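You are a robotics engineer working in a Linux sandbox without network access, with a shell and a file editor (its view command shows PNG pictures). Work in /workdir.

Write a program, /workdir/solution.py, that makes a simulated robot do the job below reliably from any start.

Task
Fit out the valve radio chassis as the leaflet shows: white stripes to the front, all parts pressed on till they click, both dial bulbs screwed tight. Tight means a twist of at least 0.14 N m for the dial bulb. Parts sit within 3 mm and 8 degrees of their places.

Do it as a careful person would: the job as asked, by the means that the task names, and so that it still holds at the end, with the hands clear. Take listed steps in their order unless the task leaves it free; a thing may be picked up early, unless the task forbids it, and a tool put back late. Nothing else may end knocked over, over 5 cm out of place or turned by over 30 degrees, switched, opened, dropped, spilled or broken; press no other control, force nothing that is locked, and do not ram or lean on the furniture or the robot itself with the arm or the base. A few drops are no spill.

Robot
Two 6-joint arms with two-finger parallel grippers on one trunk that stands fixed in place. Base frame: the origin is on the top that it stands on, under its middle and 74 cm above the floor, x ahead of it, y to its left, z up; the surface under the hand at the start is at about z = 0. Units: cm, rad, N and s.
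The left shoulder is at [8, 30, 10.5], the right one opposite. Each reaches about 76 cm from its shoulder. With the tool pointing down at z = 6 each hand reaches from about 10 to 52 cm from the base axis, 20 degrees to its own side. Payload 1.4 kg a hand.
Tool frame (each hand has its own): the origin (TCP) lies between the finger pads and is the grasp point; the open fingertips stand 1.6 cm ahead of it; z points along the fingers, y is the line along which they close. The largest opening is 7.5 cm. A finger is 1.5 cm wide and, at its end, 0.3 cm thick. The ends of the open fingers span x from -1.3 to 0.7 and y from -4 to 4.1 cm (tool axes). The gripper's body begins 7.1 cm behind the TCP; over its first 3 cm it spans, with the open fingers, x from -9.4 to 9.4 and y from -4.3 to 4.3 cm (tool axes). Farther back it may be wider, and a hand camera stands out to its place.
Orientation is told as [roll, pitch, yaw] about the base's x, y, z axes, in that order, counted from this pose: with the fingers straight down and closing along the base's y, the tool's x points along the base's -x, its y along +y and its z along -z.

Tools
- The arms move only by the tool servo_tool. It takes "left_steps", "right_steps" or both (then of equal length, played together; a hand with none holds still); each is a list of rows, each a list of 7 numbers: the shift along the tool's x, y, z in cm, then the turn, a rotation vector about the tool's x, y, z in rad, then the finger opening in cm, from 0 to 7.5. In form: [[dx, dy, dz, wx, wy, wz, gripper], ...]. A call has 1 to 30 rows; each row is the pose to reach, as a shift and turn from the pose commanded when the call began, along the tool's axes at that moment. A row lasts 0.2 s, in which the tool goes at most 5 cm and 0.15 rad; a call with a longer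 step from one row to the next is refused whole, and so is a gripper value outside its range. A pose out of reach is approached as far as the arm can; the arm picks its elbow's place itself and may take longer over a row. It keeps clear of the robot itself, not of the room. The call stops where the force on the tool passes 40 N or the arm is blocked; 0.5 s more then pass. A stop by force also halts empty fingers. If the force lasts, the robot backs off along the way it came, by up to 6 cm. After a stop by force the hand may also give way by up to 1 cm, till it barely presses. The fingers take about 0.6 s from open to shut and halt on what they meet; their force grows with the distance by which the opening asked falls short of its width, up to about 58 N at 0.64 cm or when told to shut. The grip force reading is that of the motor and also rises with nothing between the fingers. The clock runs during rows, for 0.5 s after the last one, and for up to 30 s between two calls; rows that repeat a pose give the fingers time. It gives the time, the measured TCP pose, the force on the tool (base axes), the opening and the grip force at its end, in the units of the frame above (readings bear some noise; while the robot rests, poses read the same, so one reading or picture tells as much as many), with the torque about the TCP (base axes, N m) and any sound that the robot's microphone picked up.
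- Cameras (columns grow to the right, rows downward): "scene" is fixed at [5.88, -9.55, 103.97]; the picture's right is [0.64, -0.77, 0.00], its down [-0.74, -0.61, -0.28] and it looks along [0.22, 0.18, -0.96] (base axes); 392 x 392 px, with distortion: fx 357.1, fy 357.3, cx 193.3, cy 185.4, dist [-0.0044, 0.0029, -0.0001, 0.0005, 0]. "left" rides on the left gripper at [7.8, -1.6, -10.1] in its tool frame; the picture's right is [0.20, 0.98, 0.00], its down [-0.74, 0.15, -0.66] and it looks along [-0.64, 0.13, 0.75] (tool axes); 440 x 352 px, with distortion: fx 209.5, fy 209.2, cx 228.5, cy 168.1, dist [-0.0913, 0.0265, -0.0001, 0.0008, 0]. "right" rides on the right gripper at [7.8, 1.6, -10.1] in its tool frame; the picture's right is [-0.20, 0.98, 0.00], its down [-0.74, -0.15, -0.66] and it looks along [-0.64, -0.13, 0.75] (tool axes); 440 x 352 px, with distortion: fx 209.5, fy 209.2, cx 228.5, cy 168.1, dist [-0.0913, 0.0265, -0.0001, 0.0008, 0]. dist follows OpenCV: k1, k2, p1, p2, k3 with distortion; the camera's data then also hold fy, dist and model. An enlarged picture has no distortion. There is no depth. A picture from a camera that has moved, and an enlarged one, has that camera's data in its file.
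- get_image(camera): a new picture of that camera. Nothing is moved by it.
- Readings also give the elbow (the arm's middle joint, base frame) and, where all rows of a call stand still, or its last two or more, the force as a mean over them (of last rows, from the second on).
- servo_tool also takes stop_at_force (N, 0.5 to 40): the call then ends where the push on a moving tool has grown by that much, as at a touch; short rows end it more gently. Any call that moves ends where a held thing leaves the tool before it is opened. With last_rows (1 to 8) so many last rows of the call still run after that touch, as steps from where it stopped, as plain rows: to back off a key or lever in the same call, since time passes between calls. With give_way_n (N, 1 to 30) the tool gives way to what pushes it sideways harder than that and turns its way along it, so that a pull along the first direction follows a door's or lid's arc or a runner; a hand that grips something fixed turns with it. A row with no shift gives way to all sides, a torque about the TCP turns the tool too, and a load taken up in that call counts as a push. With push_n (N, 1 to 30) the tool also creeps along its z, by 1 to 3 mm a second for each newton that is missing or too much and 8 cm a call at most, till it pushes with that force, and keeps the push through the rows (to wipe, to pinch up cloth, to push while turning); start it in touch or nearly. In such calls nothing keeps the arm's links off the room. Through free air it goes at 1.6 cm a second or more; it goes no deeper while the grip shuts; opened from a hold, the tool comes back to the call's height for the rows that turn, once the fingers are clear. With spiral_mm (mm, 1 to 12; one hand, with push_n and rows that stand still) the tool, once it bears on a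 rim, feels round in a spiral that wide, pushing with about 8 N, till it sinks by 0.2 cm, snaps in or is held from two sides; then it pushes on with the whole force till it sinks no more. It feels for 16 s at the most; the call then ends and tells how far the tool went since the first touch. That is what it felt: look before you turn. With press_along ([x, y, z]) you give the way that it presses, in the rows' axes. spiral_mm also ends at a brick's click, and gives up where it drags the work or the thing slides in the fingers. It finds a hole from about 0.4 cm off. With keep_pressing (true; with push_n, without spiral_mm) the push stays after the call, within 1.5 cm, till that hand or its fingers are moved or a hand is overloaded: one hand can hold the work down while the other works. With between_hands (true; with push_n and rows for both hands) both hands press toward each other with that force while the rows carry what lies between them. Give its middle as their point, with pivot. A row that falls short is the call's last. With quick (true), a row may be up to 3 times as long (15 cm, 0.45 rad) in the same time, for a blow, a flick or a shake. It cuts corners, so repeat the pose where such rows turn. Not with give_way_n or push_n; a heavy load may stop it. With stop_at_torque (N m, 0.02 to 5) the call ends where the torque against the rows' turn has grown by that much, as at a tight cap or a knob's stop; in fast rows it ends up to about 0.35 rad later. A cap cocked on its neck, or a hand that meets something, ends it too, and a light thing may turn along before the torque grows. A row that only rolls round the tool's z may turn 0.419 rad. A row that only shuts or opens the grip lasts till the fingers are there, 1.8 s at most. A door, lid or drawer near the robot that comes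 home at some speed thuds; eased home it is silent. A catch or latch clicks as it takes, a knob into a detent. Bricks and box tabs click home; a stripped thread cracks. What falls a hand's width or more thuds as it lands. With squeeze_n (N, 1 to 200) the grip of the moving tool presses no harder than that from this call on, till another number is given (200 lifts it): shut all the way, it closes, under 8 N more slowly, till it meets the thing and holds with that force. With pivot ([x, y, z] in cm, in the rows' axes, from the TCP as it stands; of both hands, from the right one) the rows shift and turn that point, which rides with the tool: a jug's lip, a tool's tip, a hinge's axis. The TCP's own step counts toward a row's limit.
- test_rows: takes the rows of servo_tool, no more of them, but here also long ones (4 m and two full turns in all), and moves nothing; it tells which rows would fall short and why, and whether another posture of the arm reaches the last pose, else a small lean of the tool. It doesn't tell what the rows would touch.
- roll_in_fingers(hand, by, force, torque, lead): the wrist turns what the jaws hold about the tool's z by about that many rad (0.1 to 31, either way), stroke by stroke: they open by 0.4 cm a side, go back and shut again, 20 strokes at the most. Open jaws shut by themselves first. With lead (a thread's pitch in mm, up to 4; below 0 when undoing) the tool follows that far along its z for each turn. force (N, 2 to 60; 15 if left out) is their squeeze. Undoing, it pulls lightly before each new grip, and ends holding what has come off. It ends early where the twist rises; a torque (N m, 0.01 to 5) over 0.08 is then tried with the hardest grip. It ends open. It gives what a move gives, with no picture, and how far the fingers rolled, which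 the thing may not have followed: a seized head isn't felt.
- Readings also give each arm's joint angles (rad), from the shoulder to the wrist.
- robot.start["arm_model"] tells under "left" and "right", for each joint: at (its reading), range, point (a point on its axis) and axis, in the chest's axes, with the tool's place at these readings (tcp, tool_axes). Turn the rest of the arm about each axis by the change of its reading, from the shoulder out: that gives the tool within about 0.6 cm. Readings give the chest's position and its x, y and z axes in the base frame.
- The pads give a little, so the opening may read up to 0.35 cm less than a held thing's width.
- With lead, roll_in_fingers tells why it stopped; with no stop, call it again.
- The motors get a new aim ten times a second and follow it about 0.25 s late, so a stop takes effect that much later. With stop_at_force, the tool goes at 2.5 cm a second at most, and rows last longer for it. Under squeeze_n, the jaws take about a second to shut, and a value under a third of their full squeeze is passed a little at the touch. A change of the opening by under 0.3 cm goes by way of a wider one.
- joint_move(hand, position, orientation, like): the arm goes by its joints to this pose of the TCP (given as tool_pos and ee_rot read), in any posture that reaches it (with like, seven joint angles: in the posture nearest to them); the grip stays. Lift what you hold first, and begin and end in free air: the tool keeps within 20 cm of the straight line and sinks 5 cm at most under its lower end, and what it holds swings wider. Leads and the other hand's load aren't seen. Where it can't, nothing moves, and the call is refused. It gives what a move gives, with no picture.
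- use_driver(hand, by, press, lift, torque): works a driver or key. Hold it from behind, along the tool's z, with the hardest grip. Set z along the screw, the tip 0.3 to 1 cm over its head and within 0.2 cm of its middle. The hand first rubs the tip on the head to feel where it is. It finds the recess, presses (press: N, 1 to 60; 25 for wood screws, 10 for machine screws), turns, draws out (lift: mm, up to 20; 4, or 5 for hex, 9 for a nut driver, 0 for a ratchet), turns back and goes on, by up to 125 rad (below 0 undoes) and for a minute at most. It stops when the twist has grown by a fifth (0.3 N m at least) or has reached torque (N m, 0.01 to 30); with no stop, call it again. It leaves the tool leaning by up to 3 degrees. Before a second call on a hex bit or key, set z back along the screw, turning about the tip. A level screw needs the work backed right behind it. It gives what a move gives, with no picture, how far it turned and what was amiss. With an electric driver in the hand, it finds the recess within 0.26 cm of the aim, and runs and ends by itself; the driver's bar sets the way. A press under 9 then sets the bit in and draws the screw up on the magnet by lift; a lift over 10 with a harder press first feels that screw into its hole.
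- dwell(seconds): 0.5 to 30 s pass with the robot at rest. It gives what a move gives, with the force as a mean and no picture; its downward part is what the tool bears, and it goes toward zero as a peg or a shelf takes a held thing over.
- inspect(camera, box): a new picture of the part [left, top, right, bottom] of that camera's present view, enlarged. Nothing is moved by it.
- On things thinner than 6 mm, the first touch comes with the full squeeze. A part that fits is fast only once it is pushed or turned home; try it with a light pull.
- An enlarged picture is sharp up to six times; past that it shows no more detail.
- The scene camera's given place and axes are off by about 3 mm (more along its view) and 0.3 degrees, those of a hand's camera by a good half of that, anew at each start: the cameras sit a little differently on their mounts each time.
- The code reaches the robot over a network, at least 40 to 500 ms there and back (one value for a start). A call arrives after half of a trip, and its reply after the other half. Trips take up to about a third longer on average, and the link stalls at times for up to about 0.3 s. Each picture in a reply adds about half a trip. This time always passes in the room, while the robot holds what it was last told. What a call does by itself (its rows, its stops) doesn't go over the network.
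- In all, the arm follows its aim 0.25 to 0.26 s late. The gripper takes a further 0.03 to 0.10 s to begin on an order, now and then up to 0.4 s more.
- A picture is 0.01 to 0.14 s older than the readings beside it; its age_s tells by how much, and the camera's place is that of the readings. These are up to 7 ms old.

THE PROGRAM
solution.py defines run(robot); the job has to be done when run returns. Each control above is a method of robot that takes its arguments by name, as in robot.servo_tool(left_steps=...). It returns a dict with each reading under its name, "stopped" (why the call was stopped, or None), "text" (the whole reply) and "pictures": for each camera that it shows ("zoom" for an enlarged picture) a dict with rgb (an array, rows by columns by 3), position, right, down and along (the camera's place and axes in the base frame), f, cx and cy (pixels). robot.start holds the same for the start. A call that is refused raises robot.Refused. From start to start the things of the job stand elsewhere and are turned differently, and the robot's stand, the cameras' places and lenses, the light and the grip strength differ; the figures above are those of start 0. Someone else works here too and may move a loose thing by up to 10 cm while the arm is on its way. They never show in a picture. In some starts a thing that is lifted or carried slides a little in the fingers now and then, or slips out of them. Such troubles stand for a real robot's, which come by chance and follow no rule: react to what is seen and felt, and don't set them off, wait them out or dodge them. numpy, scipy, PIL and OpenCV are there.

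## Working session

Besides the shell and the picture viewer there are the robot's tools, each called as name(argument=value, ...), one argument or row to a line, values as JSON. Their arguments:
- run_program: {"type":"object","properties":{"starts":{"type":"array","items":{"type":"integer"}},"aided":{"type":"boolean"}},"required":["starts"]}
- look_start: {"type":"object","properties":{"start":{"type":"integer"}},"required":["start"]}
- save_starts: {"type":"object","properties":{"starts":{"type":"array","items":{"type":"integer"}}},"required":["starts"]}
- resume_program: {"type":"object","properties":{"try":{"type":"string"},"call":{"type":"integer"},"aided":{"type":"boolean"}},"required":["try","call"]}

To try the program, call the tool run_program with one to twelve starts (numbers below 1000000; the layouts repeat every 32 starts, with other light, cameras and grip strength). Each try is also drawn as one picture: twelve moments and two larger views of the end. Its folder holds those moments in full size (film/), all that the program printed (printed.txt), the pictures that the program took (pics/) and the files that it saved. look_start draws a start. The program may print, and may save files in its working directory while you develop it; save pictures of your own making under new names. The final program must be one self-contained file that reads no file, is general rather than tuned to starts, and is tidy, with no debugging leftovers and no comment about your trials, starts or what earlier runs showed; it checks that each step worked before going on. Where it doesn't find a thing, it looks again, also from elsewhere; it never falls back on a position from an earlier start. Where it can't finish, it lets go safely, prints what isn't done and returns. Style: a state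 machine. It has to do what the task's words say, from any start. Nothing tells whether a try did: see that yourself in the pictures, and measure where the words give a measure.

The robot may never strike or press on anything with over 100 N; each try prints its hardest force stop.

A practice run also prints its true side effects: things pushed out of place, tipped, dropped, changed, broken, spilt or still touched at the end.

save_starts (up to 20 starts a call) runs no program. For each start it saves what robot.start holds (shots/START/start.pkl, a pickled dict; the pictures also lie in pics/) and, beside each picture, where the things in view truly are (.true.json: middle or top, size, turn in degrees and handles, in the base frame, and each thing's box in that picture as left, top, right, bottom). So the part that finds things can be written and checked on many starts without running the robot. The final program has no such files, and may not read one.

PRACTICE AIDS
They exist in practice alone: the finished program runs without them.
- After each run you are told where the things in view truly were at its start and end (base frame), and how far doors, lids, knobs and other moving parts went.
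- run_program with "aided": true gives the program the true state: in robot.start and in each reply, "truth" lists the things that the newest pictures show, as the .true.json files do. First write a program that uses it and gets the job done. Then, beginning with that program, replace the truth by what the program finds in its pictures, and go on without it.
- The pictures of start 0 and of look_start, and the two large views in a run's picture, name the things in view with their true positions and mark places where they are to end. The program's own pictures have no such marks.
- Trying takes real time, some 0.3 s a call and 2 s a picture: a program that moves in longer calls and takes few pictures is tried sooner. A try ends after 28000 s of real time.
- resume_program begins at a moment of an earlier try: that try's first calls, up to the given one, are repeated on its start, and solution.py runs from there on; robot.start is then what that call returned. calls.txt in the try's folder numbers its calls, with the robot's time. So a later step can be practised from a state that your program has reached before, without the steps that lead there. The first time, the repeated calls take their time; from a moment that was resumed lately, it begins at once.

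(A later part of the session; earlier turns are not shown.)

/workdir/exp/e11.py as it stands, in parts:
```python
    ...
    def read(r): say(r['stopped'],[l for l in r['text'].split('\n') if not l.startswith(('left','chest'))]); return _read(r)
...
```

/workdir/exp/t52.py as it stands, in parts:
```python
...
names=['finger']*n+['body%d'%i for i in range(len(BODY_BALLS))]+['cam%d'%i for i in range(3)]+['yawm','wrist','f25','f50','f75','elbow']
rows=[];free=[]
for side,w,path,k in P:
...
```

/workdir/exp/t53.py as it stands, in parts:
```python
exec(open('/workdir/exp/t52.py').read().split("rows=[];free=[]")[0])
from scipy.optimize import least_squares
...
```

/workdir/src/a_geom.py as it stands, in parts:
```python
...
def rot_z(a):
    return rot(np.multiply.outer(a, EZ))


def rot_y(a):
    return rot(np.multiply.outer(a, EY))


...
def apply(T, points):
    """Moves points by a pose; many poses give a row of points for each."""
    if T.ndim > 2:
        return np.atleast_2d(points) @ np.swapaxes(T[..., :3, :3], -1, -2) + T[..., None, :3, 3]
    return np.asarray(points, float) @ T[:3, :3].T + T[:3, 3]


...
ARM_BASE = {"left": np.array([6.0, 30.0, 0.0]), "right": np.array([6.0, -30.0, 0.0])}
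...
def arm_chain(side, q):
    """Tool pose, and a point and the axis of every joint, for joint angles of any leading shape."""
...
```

```bash
cd /workdir && cut -c1-420 runs/020_start0/out.txt | head -30; cut -c1-600 runs/018_start0/out.txt | sed -n 1,14p
```

```text
FIND_CHASSIS  t0 call 0 view 0 cpu 2
      search seek_chassis 0.57 n496 s0.6 view 0
    grip (7.5,) 7.49
open 7.49 rows 7.5 right hand would fall short: row 28, 29, 30 (row 28: the arm would meet the robot's body; short by 0.7 cm and 0.052 rad; no clear posture reaches the last pose 
open 7.49 rows 7.5 right hand would fall short: row 14, 15, 16, 17, 18, 19, 20, 21, 22, 23, 24, 25, 26, 27, 28, 29, 30 (row 14: the arm would meet the robot's body; short by 0.4 c
open 7.49 rows 2.0 right hand would fall short: row 28, 29, 30 (row 28: the arm would meet the robot's body; short by 0.7 cm and 0.052 rad; no clear posture reaches the last pose 
open 7.49 rows 2.0 right hand would fall short: row 14, 15, 16, 17, 18, 19, 20, 21, 22, 23, 24, 25, 26, 27, 28, 29, 30 (row 14: the arm would meet the robot's body; short by 0.4 c
    grip (2.0,) 1.98
open 1.98 rows 7.5 right hand would fall short: row 27, 28, 29, 30 (row 27: the arm would meet the robot's body; short by 0.6 cm and 0.035 rad; no clear posture reaches the last p
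open 1.98 rows 7.5 right hand would fall short: row 14, 15, 16, 17, 18, 19, 20, 21, 22, 23, 24, 25, 26, 27, 28, 29, 30 (row 14: the arm would meet the robot's body; short by 0.4 c
open 1.98 rows 2.0 right hand would fall short: row 27, 28, 29, 30 (row 27: the arm would meet the robot's body; short by 0.6 cm and 0.035 rad; no clear posture reaches the last p
open 1.98 rows 2.0 right hand would fall short: row 14, 15, 16, 17, 18, 19, 20, 21, 22, 23, 24, 25, 26, 27, 28, 29, 30 (row 14: the arm would meet the robot's body; short by 0.4 c
      ! 28.3 ["right hand out of reach, approached as far as the arm can: row 7 (row 7: the arm would meet the robot's body; short by 2.2 cm and 0.07 rad)"]
None ['clock: 28.3', 'right_tool_pos: [16.69, -22.92, 10.99]', 'right_ee_rot: [-0.009, -0.248, 0.605]', 'right_force: [-0.3, 1.6, 1.2]', 'right_torque: [-0.03, -0.02, -0.01]', 'right_gripper_width: 1.98', 'right_gripper_force: 0.2', 'right_joint angles: [0.597, -0.641, 0.0, 2.304, 1.229, 1.578, -0.009]', 'right_elbow: [-5.43, -37.55, 31.49]', "right hand out of reach, approached as far as the arm can: row 7 (row 7: t
aim [ 0.6  -0.7   2.75  1.3   0.    0.  ] q [ 0.6  -0.64  2.3   1.23  0.01 -0.01]
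None ['clock: 29.6', 'right_tool_pos: [16.68, -22.92, 10.99]', 'right_ee_rot: [-0.009, -0.248, 0.605]', 'right_force: [0.0, 0.7, 0.2]', 'right_mean force: [0.28, 0.88, 0.77]', 'right_torque: [-0.03, -0.02, -0.01]', 'right_gripper_width: 1.98', 'right_gripper_force: 0.0', 'right_joint angles: [0.597, -0.641, 0.0, 2.304, 1.229, 1.578, -0.009]', 'right_elbow: [-5.43, -37.55, 31.49]', "right joints allow a turn about the
    grip (2.0,) 1.98
aim [ 0.6  -0.7   2.75  1.3   0.    0.  ] q [ 0.6  -0.64  2.3   1.23  0.01 -0.01]
None ['clock: 31.8', 'right_tool_pos: [18.97, -21.2, 16.24]', 'right_ee_rot: [0.007, -0.427, 0.597]', 'right_force: [0.0, -0.1, -1.4]', 'right_mean force: [-0.31, -0.34, -1.13]', 'right_torque: [0.03, -0.02, 0.0]', 'right_gripper_width: 1.98', 'right_gripper_force: 0.0', 'right_joint angles: [0.586, -0.654, 0.0, 2.122, 1.244, 1.559, -0.009]', 'right_elbow: [-5.46, -37.93, 31.32]', "right joints allow a turn about the
aim [ 0.6  -0.7   2.55  1.3   0.    0.  ] q [ 0.59 -0.65  2.12  1.24 -0.01 -0.01]
None ['clock: 32.7', 'right_tool_pos: [18.96, -21.18, 16.23]', 'right_ee_rot: [0.007, -0.427, 0.598]', 'right_force: [-0.5, -0.2, -1.1]', 'right_torque: [0.0, -0.01, -0.01]', 'right_gripper_width: 1.98', 'right_gripper_force: 0.2', 'right_joint angles: [0.588, -0.653, 0.0, 2.122, 1.244, 1.559, -0.01]', 'right_elbow: [-5.46, -37.93, 31.32]']
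aim [ 0.59 -0.65  2.12  1.24 -0.01 -0.01] q [ 0.59 -0.65  2.12  1.24 -0.01 -0.01]
None ['clock: 34.4', 'right_tool_pos: [18.97, -21.2, 16.23]', 'right_ee_rot: [0.009, -0.427, 0.597]', 'right_force: [0.1, 0.2, 0.8]', 'right_mean force: [-0.22, 0.15, 0.01]', 'right_torque: [-0.01, -0.02, -0.03]', 'right_gripper_width: 7.52', 'right_gripper_force: 0.1', 'right_joint angles: [0.586, -0.653, 0.0, 2.122, 1.244, 1.559, -0.01]', 'right_elbow: [-5.46, -37.93, 31.32]', "right joints allow a turn about the t
    grip (7.5,) 7.52
aim [ 0.59 -0.65  2.12  1.24 -0.01 -0.01] q [ 0.59 -0.65  2.12  1.24 -0.01 -0.01]
FIND_CHASSIS  t0 call 0 view 0 cpu 1
      ! 4.4 ["left joints allow a turn about the tool's z of: [2.094, -2.094]"]
      ! 9.7 ["right joints allow a turn about the tool's z of: [2.094, -2.094]"]
      search seek_chassis 0.57 n496 s0.6 view 0
right [ 0.86 -0.06  2.46  1.39 -0.54  0.96] {'stopped': None, 'every row is in reach': '', 'truth': [{'name': 'valve radio chassis', 'centre': [30.0, 12.0, 4.4], 'size': [33.0, 21.0, 8.8], 'yaw': -90.0, 'tilt': 0, 'foot_top_z': [0.0, 8.8]}, {'name': 'red valve', 'centre': [22.9, 40.4, 5.8], 'size': [3.4, 3.4, 10.5], 'yaw': -68.0, 'tilt': 0, 'foot_top_z': [0.5, 11.0]}, {'name': 'red valve', 'centre': [23.1, 33.4, 5.8], 'size': [3.4, 3.4, 10.5], 'yaw': -113.0, 'tilt': 0, 'foot_top_z': [0.5, 11.0]}, {'name': 'gold valve', 'centre': [29.3, 40.6, 5.8], 'size': [3.4, 3.4, 10.5], 'yaw': -103.0, 'tilt
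right [ 0.86  0.13  2.42  1.3  -0.55  0.96] {'stopped': None, 'every row is in reach': '', 'truth': [{'name': 'valve radio chassis', 'centre': [30.0, 12.0, 4.4], 'size': [33.0, 21.0, 8.8], 'yaw': -90.0, 'tilt': 0, 'foot_top_z': [0.0, 8.8]}, {'name': 'red valve', 'centre': [22.9, 40.4, 5.8], 'size': [3.4, 3.4, 10.5], 'yaw': -68.0, 'tilt': 0, 'foot_top_z': [0.5, 11.0]}, {'name': 'red valve', 'centre': [23.1, 33.4, 5.8], 'size': [3.4, 3.4, 10.5], 'yaw': -113.0, 'tilt': 0, 'foot_top_z': [0.5, 11.0]}, {'name': 'gold valve', 'centre': [29.3, 40.6, 5.8], 'size': [3.4, 3.4, 10.5], 'yaw': -103.0, 'tilt
right [ 0.86  0.3   2.4   1.1  -0.55  0.96] {'stopped': None, 'right hand would fall short': "row 20 (row 20: the arm would meet the robot's body; short by 0.6 cm and 0.017 rad; no clear posture reaches the last pose from here; it does with the tool turned by [-0.175, 0.087, 0.175] rad about the base axes)", 'truth': [{'name': 'valve radio chassis', 'centre': [30.0, 12.0, 4.4], 'size': [33.0, 21.0, 8.8], 'yaw': -90.0, 'tilt': 0, 'foot_top_z': [0.0, 8.8]}, {'name': 'red valve', 'centre': [22.9, 40.4, 5.8], 'size': [3.4, 3.4, 10.5], 'yaw': -68.0, 'tilt': 0, 'foot_top_z': [0.5, 11.0]}, {'name': '
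right [0.86 0.   2.9  1.2  0.   0.  ] {'stopped': None, 'right hand would fall short': "row 12, 13, 14, 15, 16, 17, 18, 19, 20 (row 12: the arm would meet the robot's body; short by 0.7 cm and 0.035 rad; no clear posture reaches the last pose from here)", 'truth': [{'name': 'valve radio chassis', 'centre': [30.0, 12.0, 4.4], 'size': [33.0, 21.0, 8.8], 'yaw': -90.0, 'tilt': 0, 'foot_top_z': [0.0, 8.8]}, {'name': 'red valve', 'centre': [22.9, 40.4, 5.8], 'size': [3.4, 3.4, 10.5], 'yaw': -68.0, 'tilt': 0, 'foot_top_z': [0.5, 11.0]}, {'name': 'red valve', 'centre': [23.1, 33.4, 5.8], 'size': [3.4,
right [1.77 0.2  2.   1.   0.   0.  ] {'stopped': None, 'right hand would fall short': "row 18, 19, 20 (row 18: the arm would meet the robot's body; short by 0.9 cm and 0.035 rad; no clear posture reaches the last pose from here)", 'truth': [{'name': 'valve radio chassis', 'centre': [30.0, 12.0, 4.4], 'size': [33.0, 21.0, 8.8], 'yaw': -90.0, 'tilt': 0, 'foot_top_z': [0.0, 8.8]}, {'name': 'red valve', 'centre': [22.9, 40.4, 5.8], 'size': [3.4, 3.4, 10.5], 'yaw': -68.0, 'tilt': 0, 'foot_top_z': [0.5, 11.0]}, {'name': 'red valve', 'centre': [23.1, 33.4, 5.8], 'size': [3.4, 3.4, 10.5], 'yaw': -113
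right [1.77 0.3  1.7  1.1  0.   0.  ] {'stopped': None, 'right hand would fall short': "row 19, 20 (row 19: the arm would meet the robot's body; short by 3.3 cm and 0.122 rad; no clear posture reaches the last pose from here)", 'truth': [{'name': 'valve radio chassis', 'centre': [30.0, 12.0, 4.4], 'size': [33.0, 21.0, 8.8], 'yaw': -90.0, 'tilt': 0, 'foot_top_z': [0.0, 8.8]}, {'name': 'red valve', 'centre': [22.9, 40.4, 5.8], 'size': [3.4, 3.4, 10.5], 'yaw': -68.0, 'tilt': 0, 'foot_top_z': [0.5, 11.0]}, {'name': 'red valve', 'centre': [23.1, 33.4, 5.8], 'size': [3.4, 3.4, 10.5], 'yaw': -113.0, 
left [-1.57 -0.09  2.53  1.04 -0.87  1.13] {'stopped': None, 'left hand would fall short': 'row 18 (row 18: joint 4 at its end (1 is at the shoulder); short by 1.3 cm and 3.77 rad; no clear posture reaches the last pose from here; it does with the tool turned by [0.157, 0.052, 0.209] rad about the base axes)', 'truth': [{'name': 'valve radio chassis', 'centre': [30.0, 12.0, 4.4], 'size': [33.0, 21.0, 8.8], 'yaw': -90.0, 'tilt': 0, 'foot_top_z': [0.0, 8.8]}, {'name': 'red valve', 'centre': [22.9, 40.4, 5.8], 'size': [3.4, 3.4, 10.5], 'yaw': -68.0, 'tilt': 0, 'foot_top_z': [0.5, 11.0]}, {'name':
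left [-1.63  0.18  2.56  1.01 -1.05  0.93] {'stopped': None, 'left hand would fall short': 'row 18 (row 18: joint 4 at its end (1 is at the shoulder); short by 1.2 cm and 3.526 rad; another posture of the arm reaches the last pose)', 'truth': [{'name': 'valve radio chassis', 'centre': [30.0, 12.0, 4.4], 'size': [33.0, 21.0, 8.8], 'yaw': -90.0, 'tilt': 0, 'foot_top_z': [0.0, 8.8]}, {'name': 'red valve', 'centre': [22.9, 40.4, 5.8], 'size': [3.4, 3.4, 10.5], 'yaw': -68.0, 'tilt': 0, 'foot_top_z': [0.5, 11.0]}, {'name': 'red valve', 'centre': [23.1, 33.4, 5.8], 'size': [3.4, 3.4, 10.5], 'yaw': -1
left [-1.66  0.23  2.52  1.53 -1.33  0.53] {'stopped': None, 'left hand would fall short': 'row 18 (row 18: joint 4 at its end (1 is at the shoulder); short by 2.5 cm and 5.777 rad; another posture of the arm reaches the last pose)', 'truth': [{'name': 'valve radio chassis', 'centre': [30.0, 12.0, 4.4], 'size': [33.0, 21.0, 8.8], 'yaw': -90.0, 'tilt': 0, 'foot_top_z': [0.0, 8.8]}, {'name': 'red valve', 'centre': [22.9, 40.4, 5.8], 'size': [3.4, 3.4, 10.5], 'yaw': -68.0, 'tilt': 0, 'foot_top_z': [0.5, 11.0]}, {'name': 'red valve', 'centre': [23.1, 33.4, 5.8], 'size': [3.4, 3.4, 10.5], 'yaw': -1
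left [ 0.  -0.5  3.   1.   0.   0. ] {'stopped': None, 'left hand would fall short': "row 12, 13, 14, 15, 16, 17, 18, 19, 20 (row 12: the arm would meet the robot's body; short by 1.6 cm and 0.052 rad; no clear posture reaches the last pose from here)", 'truth': [{'name': 'valve radio chassis', 'centre': [30.0, 12.0, 4.4], 'size': [33.0, 21.0, 8.8], 'yaw': -90.0, 'tilt': 0, 'foot_top_z': [0.0, 8.8]}, {'name': 'red valve', 'centre': [22.9, 40.4, 5.8], 'size': [3.4, 3.4, 10.5], 'yaw': -68.0, 'tilt': 0, 'foot_top_z': [0.5, 11.0]}, {'name': 'red valve', 'centre': [23.1, 33.4, 5.8], 'size': [3.4, 3
```

```bash
cd /workdir && grep -v '^      learn\|twist\|search\|found' runs/017_start0/out.txt | cut -c1-170 | sed -n 1,75p; tail -3 runs/017_start0/out.txt | cut -c1-200
```

```text
FIND_CHASSIS  t0 call 0 view 0 cpu 1
CALIBRATE  t11 call 5 view 0 cpu 5
SURVEY  t53 call 18 view 6 cpu 8
      chassis not seen, view 7
      chassis not seen, view 13
      chassis not seen, view 14
      chassis not seen, view 15
      chassis not seen, view 18
      chassis not seen, view 19
SEARCH  t145 call 50 view 19 cpu 33
CHOOSE  t145 call 50 view 19 cpu 33
INSPECT dial bulb t145 call 50 view 19 cpu 33
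    thing dial bulb True [ 28.02 -10.57   2.07] [-0.68  2.22]
PLAN dial bulb t168 call 53 view 21 cpu 34
    plan dial bulb cost 0.58 direct 566 514
APPROACH dial bulb t168 call 53 view 21 cpu 34
    thing dial bulb True [ 28.08 -10.66   2.18] [-2.19  0.53]
    pick left 37 of 1656 z [-0.01  0.01 -1.  ]
GRIP dial bulb t181 call 57 view 22 cpu 34
    down [ 0.02  0.02 -0.05  0.02 -0.13  0.  ] [-2.   2.5 -1.1]
    grip (0.0,) 1.34
CARRY dial bulb t194 call 67 view 22 cpu 34
    goal True None [22.39 21.02  6.  ] [135.03   0.  ] q [-0.47 -0.15  2.04  1.26 -0.01  0.02]
INSERT dial bulb t199 call 68 view 22 cpu 35
      sight_load 0.45 n93 s1.0 [ 0.04  0.12 -0.05 -0.01 -0.63 -0.02]
    load [ 0.03  0.13  0.05 -0.32 -0.55  0.02]
    align [0.97] off [-0.05 -0.01  0.86  0.21  0.29  0.3 ] F [-0.8  0.5  0.4] w 1.34
      sight_load 0.44 n103 s1.1 [-0.16 -0.01  0.01  0.2   1.55  0.08]
    load [ 0.17  0.04  0.04  0.28  0.9  -0.06]
    align [0.97] off [-0.02  0.03  1.    0.05 -0.18  0.2 ] F [-0.3  0.1  0.1] w 1.34
    lower [0.07 0.04 1.5 ] off [-0.05 -0.02  0.35 -0.1   0.19  0.01] F [ 0.7 -0.9  8.1] w 1.34
    stir [0.07 0.18] off [-0.07 -0.09  0.37 -0.19 -0.06 -0.26] F [0.8 0.6 5.2] w 1.34
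RELEASE dial bulb t219 call 80 view 24 cpu 35
    grip (2.24,) 2.23
    grip (7.5,) 7.49
SCREW dial bulb t226 call 84 view 24 cpu 35
      sits 0.68 n139 s0.7 [ 0.   -0.01 -0.01 -0.97  0.35 -0.05]
    sits True
    down [-0.    0.02  0.    0.1   0.44 -0.25] [-1.4 -0.3  1.5]
    grip (0.0, 42) 1.38
    grip (2.6,) 2.59
    grip (0.0, 42) 1.37
    grip (2.6,) 2.56
    grip (0.0, 42) 1.34
    grip (2.6,) 2.58
    grip (0.0, 42) 1.34
    grip (2.6,) 2.56
    grip (0.0, 42) 1.36
    grip (2.6,) 2.56
    grip (0.0, 42) 1.33
    grip (2.6,) 2.56
    grip (0.0, 42) 1.37
    grip (2.6,) 2.56
    grip (7.5,) 7.47
CHECK dial bulb t396 call 166 view 25 cpu 37
      sits 0.77 n138 s1.2 [ 0.01  0.04  0.07  1.51 -0.01  0.06]
    sits True
    DONE dial bulb
CHOOSE dial bulb t396 call 167 view 26 cpu 37
INSPECT dial bulb t396 call 167 view 26 cpu 37
    thing dial bulb True [ 27.91 -17.7    2.32] [-1.23  1.41]
PLAN dial bulb t402 call 170 view 28 cpu 39
    plan dial bulb cost 0.36 direct 588 882
APPROACH dial bulb t402 call 170 view 28 cpu 39
    thing dial bulb True [ 27.82 -17.65   2.23] [-2.92  2.19]
    pick right 2 of 1656 z [-0.03 -0.02 -1.  ]
GRIP dial bulb t413 call 173 view 29 cpu 40
    down [-0.03  0.02  0.03 -0.02 -0.03  0.04] [ 0.6 -0.9  1. ]
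    grip (0.0,) 1.34
CARRY dial bulb t425 call 181 view 29 cpu 40
    goal True None [22.4   1.82  6.  ] [-59.97   0.  ] q [0.93 0.39 1.44 1.37 0.01 1.43]
INSERT dial bulb t428 call 182 view 29 cpu 40
      sight_load 0.48 n95 s0.5 [-0.05 -0.06  0.   -0.06  0.16  0.03]
    load [ 0.01 -0.07 -0.    0.13  0.11 -0.03]
    align [0.97] off [ 0.07  0.03  0.85 -0.06  0.02 -0.06] F [-1.7 -2.8 -1.5] w 1.34
GRIP orange block t1201 call 608 view 85 cpu 88
   ## Mishap('the hand met something on its way down')
FINISH orange block t1213 call 616 view 85 cpu 88
```

```bash
cd /workdir && cat > exp/t58.py <<'EOF'
exec(open('/workdir/exp/t52.py').read().split("rows=[];free=[]")[0])
from scipy.optimize import least_squares
Q=[];Y=[]
for side,w,path,k in P:
    if 5<k<30: Q+=[(side,path[k]),(side,path[k-1])]; Y+=[-1,1]
    elif k==30: Q+=[(side,path[29]),(side,path[22])]; Y+=[1,1]
Y=np.array(Y); S=np.array([s=='left' for s,_ in Q]); QQ=np.array([q for _,q in Q])
HB=np.array([(x,s*y,z) for x,y,z in((0,3.9,1.4),(-.6,5.1,-4.6),(-5,5.1,-4.9),(-8,5.1,-7),(-.8,2.9,-8.3),(-7.9,2.9,-8.3)) for s in(1,-1)]+[(-4.4,0,-11.5),(-4.4,0,-16.6),(8.4,1.7,-10.7),(4,.9,-11.3)])
gi=np.r_[np.repeat(range(6),2),6,7,8,9,10,11,12,12,12]
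W=np.zeros((len(Q),len(gi),3)); BASE=np.zeros((len(Q),1,3))
for side,m in(('left',S),('right',~S)):
    T,pts,ax=arm_chain(side,QQ[m]); hb=HB*(1,-1 if side=='left' else 1,1)
    W[m]=np.concatenate([apply(T,hb),np.stack([pts[:,4]-4*ax[:,4]]+[pts[:,3]+s*(pts[:,2]-pts[:,3]) for s in(0,.25,.5,.75)],1)],1); BASE[m]=ARM_BASE[side]
L=W-BASE; B=L@rot_z(QQ[:,0]); U=(B-(2,0,10.5))@rot_y(QQ[:,1]); PO=np.hypot(W[...,0],W[...,1])
def box(p,c,h): 
    o=np.abs(p-c)-np.abs(h); return np.linalg.norm(np.maximum(o,0),axis=-1)+np.minimum(o.max(-1),0)
x0=dict(pole=1.5,fx=2,fy=2,fr=3,fh=6,px=1.1,py=8.3,pz=4.8,pr=2.5,pc=0.8,sx=.75,sz=10,sr=5.5,ux=-.8,ur=5.5,**{'r%d'%i:r for i,r in enumerate((0,.8,.9,.9,1.1,1.1,2.4,2.3,1,.6,4,4.2,5.2))})
def gaps(x,parts=False):
    p=dict(zip(x0,x)); r=np.array([p['r%d'%g] for g in gi])
    g=np.stack([PO-p['pole'],box(W,0,(p['fx'],p['fy'],p['fh']))-p['fr'],box(L,(p['pc'],0,0),(p['px'],p['py'],p['pz']))-p['pr'],box(B,(p['sx'],0,0),(0,0,p['sz']))-p['sr'],box(U,(p['ux'],0,13.2),(0,0,13.2))-p['ur']],-1)-r[:,None]
    g[:,-3:,1:]=99
    return g if parts else g.reshape(len(g),-1).min(1)
def res(x):
    g=gaps(x); return np.r_[np.where(Y<0,1.5*np.maximum(g+.1,0),np.maximum(.1-g,0)),0.25*(x-list(x0.values()))]
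r=least_squares(res,list(x0.values()),max_nfev=60); print({k:float(round(v,2)) for k,v in zip(x0,r.x)},r.cost)
g=gaps(r.x); print('bad',np.percentile(g[Y<0],[50,90,97,99,100]),'good',np.percentile(g[Y>0],[0,1,3,10,50]))
G=gaps(r.x,True)
for k in np.argsort(-g*(Y<0))[:8]:
    i,j=np.unravel_index(G[k].argmin(),G[k].shape); print(gi[i],j,g[k].round(1),W[k,i].round(1),QQ[k].round(2))
print([(j,np.sum((G.min(1).argmin(1)==j)&(Y<0))) for j in range(5)])
EOF
python exp/t58.py
```

```text
{'pole': 0.48, 'fx': -0.0, 'fy': 0.27, 'fr': 4.77, 'fh': 6.22, 'px': 1.05, 'py': 8.44, 'pz': 4.66, 'pr': 2.72, 'pc': 0.85, 'sx': 0.12, 'sz': 10.0, 'sr': 5.17, 'ux': -0.73, 'ur': 5.71, 'r0': 0.06, 'r1': 1.08, 'r2': 0.83, 'r3': 1.12, 'r4': 1.16, 'r5': 0.97, 'r6': 2.49, 'r7': 2.39, 'r8': 0.92, 'r9': 0.65, 'r10': 3.52, 'r11': 4.44, 'r12': 5.71} 105.36119338601404
bad [-0.219  0.268  0.548  0.765  1.666] good [-1.645 -1.005 -0.758 -0.325  0.704]
12 0 1.7 [ 7.8 -0.9 28.8] [-1.51  0.43  1.69  0.33 -0.33 -0.68]
12 0 1.2 [ 6.7  2.9 27.4] [-1.54  0.55  1.72  0.03 -0.48  0.7 ]
3 1 1.0 [ 2.2  3.6 11.8] [-1.51  0.02  2.09  1.04 -0.08  0.67]
0 1 1.0 [5.8 0.2 4. ] [ 1.07 -0.04  2.44  0.65 -0.61  1.32]
2 2 0.9 [ 11.8 -24.8   6.8] [ 0.05 -0.46  2.67  1.15 -0.72  0.86]
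2 4 0.9 [  5.8 -21.4   9.3] [ 1.09 -0.71  2.6   1.19 -0.65  0.87]
3 0 0.8 [ 2.3  0.5 13.1] [-1.47  0.1   2.    1.11  0.06  0.43]
0 1 0.8 [ 5.5 -1.1  2.9] [-1.21 -0.04  2.38  0.25  0.71  0.82]
[(0, np.int64(11)), (1, np.int64(77)), (2, np.int64(75)), (3, np.int64(5)), (4, np.int64(559))]
```

```bash
cd /workdir && for r in runs/017_start0 runs/017_start5; do grep 'twist\|^SCREW\|0.0, 42' $r/out.txt | awk '{ if ($1=="twist") printf "%s ",$2; else if ($1=="grip") printf "| "; else printf "\n%s ",$1}'; done; echo; grep -v '^      learn\|twist\|found' runs/017_start0/out.txt | cut -c1-150 | sed -n '/INSPECT black knob/,$p' | head -90
```

```text
SCREW | 0.07 0.08 0.03 0.06 | 0.04 0.02 0.06 0.03 | 0.00 0.06 0.07 0.02 | 0.07 0.02 0.02 0.02 | 0.05 0.07 0.09 0.07 | 0.03 0.04 0.05 0.10 | 0.06 0.23 0.28 0.31 
SCREW | 0.06 0.05 0.04 0.01 | 0.07 0.01 0.06 0.02 | 0.03 0.02 0.06 0.06 | 0.04 0.03 0.03 0.01 | 0.05 0.06 0.11 0.05 | 0.06 0.09 0.04 0.02 | 0.07 0.15 0.27 0.25 
SCREW | 0.04 0.06 0.04 0.07 | 0.02 0.05 0.01 0.00 | 0.04 0.01 0.03 -0.01 | 0.06 0.05 0.04 0.03 | 0.06 0.03 0.04 0.01 | 0.04 0.04 0.03 0.02 | 0.07 0.26 0.17 0.21 | 0.28 0.28 
SCREW | 0.05 0.04 0.05 0.05 | 0.02 0.06 0.06 -0.01 | 0.05 0.05 0.05 0.01 | 0.06 0.04 0.03 0.04 | 0.05 0.04 0.03 0.03 | 0.07 0.06 0.02 0.04 | 0.06 0.10 0.24 0.28 
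INSPECT black knob t753 call 357 view 46 cpu 49
      search sight_chassis 0.00 n0 s0.0 view 47
      chassis not seen, view 47
      search locate 0.32 n300 s0.6 view 48
      search locate 0.47 n227 s1.2 view 48
      search sight_thing 0.46 n222 s0.2 view 48
    thing black knob True [ 40.26 -18.06   3.01] [-158.85   91.7 ]
PLAN black knob t759 call 360 view 48 cpu 50
    plan black knob cost 4.14 stops 448 404
APPROACH black knob t759 call 360 view 48 cpu 52
      search sight_thing 0.31 n222 s0.9 view 49
    thing black knob True [ 40.35 -17.95   3.04] [-159.41   91.75]
    pick right 456 of 1104 z [-0.03 -0.01 -1.  ]
GRIP black knob t765 call 362 view 49 cpu 52
    down [ 0.02  0.04  0.1   0.36 -0.3  -0.03] [1.7 0.5 1.2]
    grip (0.0,) 3.65
CARRY black knob t775 call 369 view 49 cpu 53
      no route right [ 0.35  0.75  1.13  1.39  0.01 -0.08] [ 2.07 -0.15  2.29  1.06  0.01 -0.84]
    goal False None [9.7  4.21 1.88] [90. 90.] q [ 1.43  0.52  1.46  1.21  0.   -0.17]
SET_DOWN black knob t781 call 370 view 49 cpu 54
      sight_load 0.30 n137 s0.6 [ 0.03 -0.06 -0.05 -0.22 -0.13  0.07]
    load [ 0.06 -0.03  0.05  0.13  0.22 -0.07]
    align [0.5] off [-0.   -0.05  0.32 -0.1   0.13  0.29] F [ 0.3 -0.2  0.9] w 3.65
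    lower [-0.3   0.06] off [ 0.05  0.04 -0.22  0.3  -0.14  0.12] F [ 0.6 -0.1  1. ] w 3.65
    lower [-0.7   0.06] off [ 0.03 -0.   -0.57  0.31 -0.15  0.19] F [-0.2 -0.3  0.2] w 3.65
    lower [-1.1   0.06] off [ 0.03 -0.   -1.09  0.07 -0.07  0.06] F [-0.6 -0.4 -0.2] w 3.65
    lower [-1.5   0.06] off [ 0.01  0.   -1.13  0.1  -0.08  0.08] F [1.1 1.9 4.7] w 3.65
RELEASE black knob t795 call 380 view 50 cpu 55
    grip (4.55,) 4.57
    grip (7.5,) 7.5
CHOOSE black knob t801 call 384 view 50 cpu 55
INSPECT black knob t801 call 384 view 50 cpu 55
      search locate 0.26 n283 s0.4 view 52
      search locate 0.55 n300 s0.3 view 52
      search sight_thing 0.54 n300 s0.0 view 52
    thing black knob True [ 9.84  5.   -0.12] [0.68 3.33]
PLAN black knob t803 call 387 view 52 cpu 56
    plan black knob cost 0.72 direct 137 403
APPROACH black knob t803 call 387 view 52 cpu 56
      search sight_thing 0.38 n300 s1.3 view 53
    thing black knob True [ 9.76  4.78 -0.1 ] [0.16 3.85]
    pick left 44 of 1104 z [ 0.02 -0.06 -1.  ]
GRIP black knob t816 call 390 view 53 cpu 57
    down [-0.01  0.09 -0.13  0.19  0.03  0.05] [-0.4  0.8  0. ]
    grip (0.0,) 3.65
CARRY black knob t846 call 411 view 53 cpu 57
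    goal True None [22.4  11.42  5.15] [-14.97   0.  ] q [-0.89  0.04  1.89  1.19 -0.01  0.37]
INSERT black knob t849 call 412 view 53 cpu 57
      sight_load 0.31 n237 s0.4 [ 0.05  0.04  0.01 -0.01 -0.16  0.14]
    load [ 0.02  0.06 -0.01 -0.15 -0.05 -0.14]
    align [0.95] off [-0.1   0.02  0.77  0.14  0.38  0.01] F [ 0.4 -0.6 -0.3] w 3.67
      chassis not seen, view 55
      sight_load 0.29 n227 s0.8 [ 0.05  0.   -0.05  0.1  -0.03  0.  ]
      search sight_load 0.42 n247 s0.6 view 55
    load [0. 0. 0. 0. 0. 0.]
    align [0.95] off [ 0.02 -0.07  0.94  0.04  0.08 -0.02] F [-0.8  0.4  0.1] w 3.67
    lower [0.05 0.04 1.5 ] off [ 0.04 -0.04  0.25 -0.17 -0.04  0.14] F [ 1.1 -1.3  4.5] w 3.67
PRESS black knob t865 call 425 view 55 cpu 58
    pressed False off [ 0.01 -0.32 -0.83 -0.25  0.23 -0.15] F [ 0.22 -0.44 19.96] w 3.67
RELEASE black knob t873 call 431 view 55 cpu 58
    grip (4.55,) 4.54
    grip (7.5,) 7.46
CHECK black knob t880 call 435 view 55 cpu 58
      sits 0.29 n300 s1.0 [ 0.    0.   -0.31  0.23  0.03  0.18]
    sits True
    FAILED black knob
CHOOSE black knob t880 call 436 view 56 cpu 58
INSPECT black knob t880 call 436 view 56 cpu 58
      search locate 0.33 n281 s0.2 view 58
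      search locate 0.38 n283 s0.8 view 58
      search sight_thing 0.41 n283 s0.5 view 58
    thing black knob True [22.37 11.27  4.98] [-10.34   8.92]
PLAN black knob t884 call 439 view 58 cpu 59
    plan black knob cost 0.31 direct 325 402
APPROACH black knob t884 call 439 view 58 cpu 60
      search sight_thing 0.30 n300 s1.1 view 59
    thing black knob True [22.5  11.27  4.83] [-11.57   9.04]
    pick left 19 of 1104 z [ 0.01 -0.16 -0.99]
GRIP black knob t888 call 441 view 59 cpu 60
    down [ 0.02 -0.    0.    0.16  0.23  0.07] [ 0.3 -0.5  1.8]
    grip (0.0,) 3.66
CARRY black knob t897 call 447 view 59 cpu 60
    goal True None [22.4  11.42  5.15] [0.03 0.  ] q [-0.89  0.05  1.92  1.17  0.    0.38]
INSERT black knob t900 call 448 view 59 cpu 60
      sight_load 0.25 n237 s0.7 [ 0.06  0.01 -0.03  0.73 -0.02 -0.19]
      search sight_load 0.43 n219 s1.5 view 60
    load [0. 0. 0. 0. 0. 0.]
    align [0.95] off [-0.01 -0.03  0.93 -0.21 -0.02 -0.13] F [ 1.1 -0.3  0.3] w 3.66
      sight_load 0.38 n219 s0.1 [-0.    0.   -0.    0.05  0.1   0.  ]
    load [ 0.   -0.    0.    0.08  0.07 -0.02]
```

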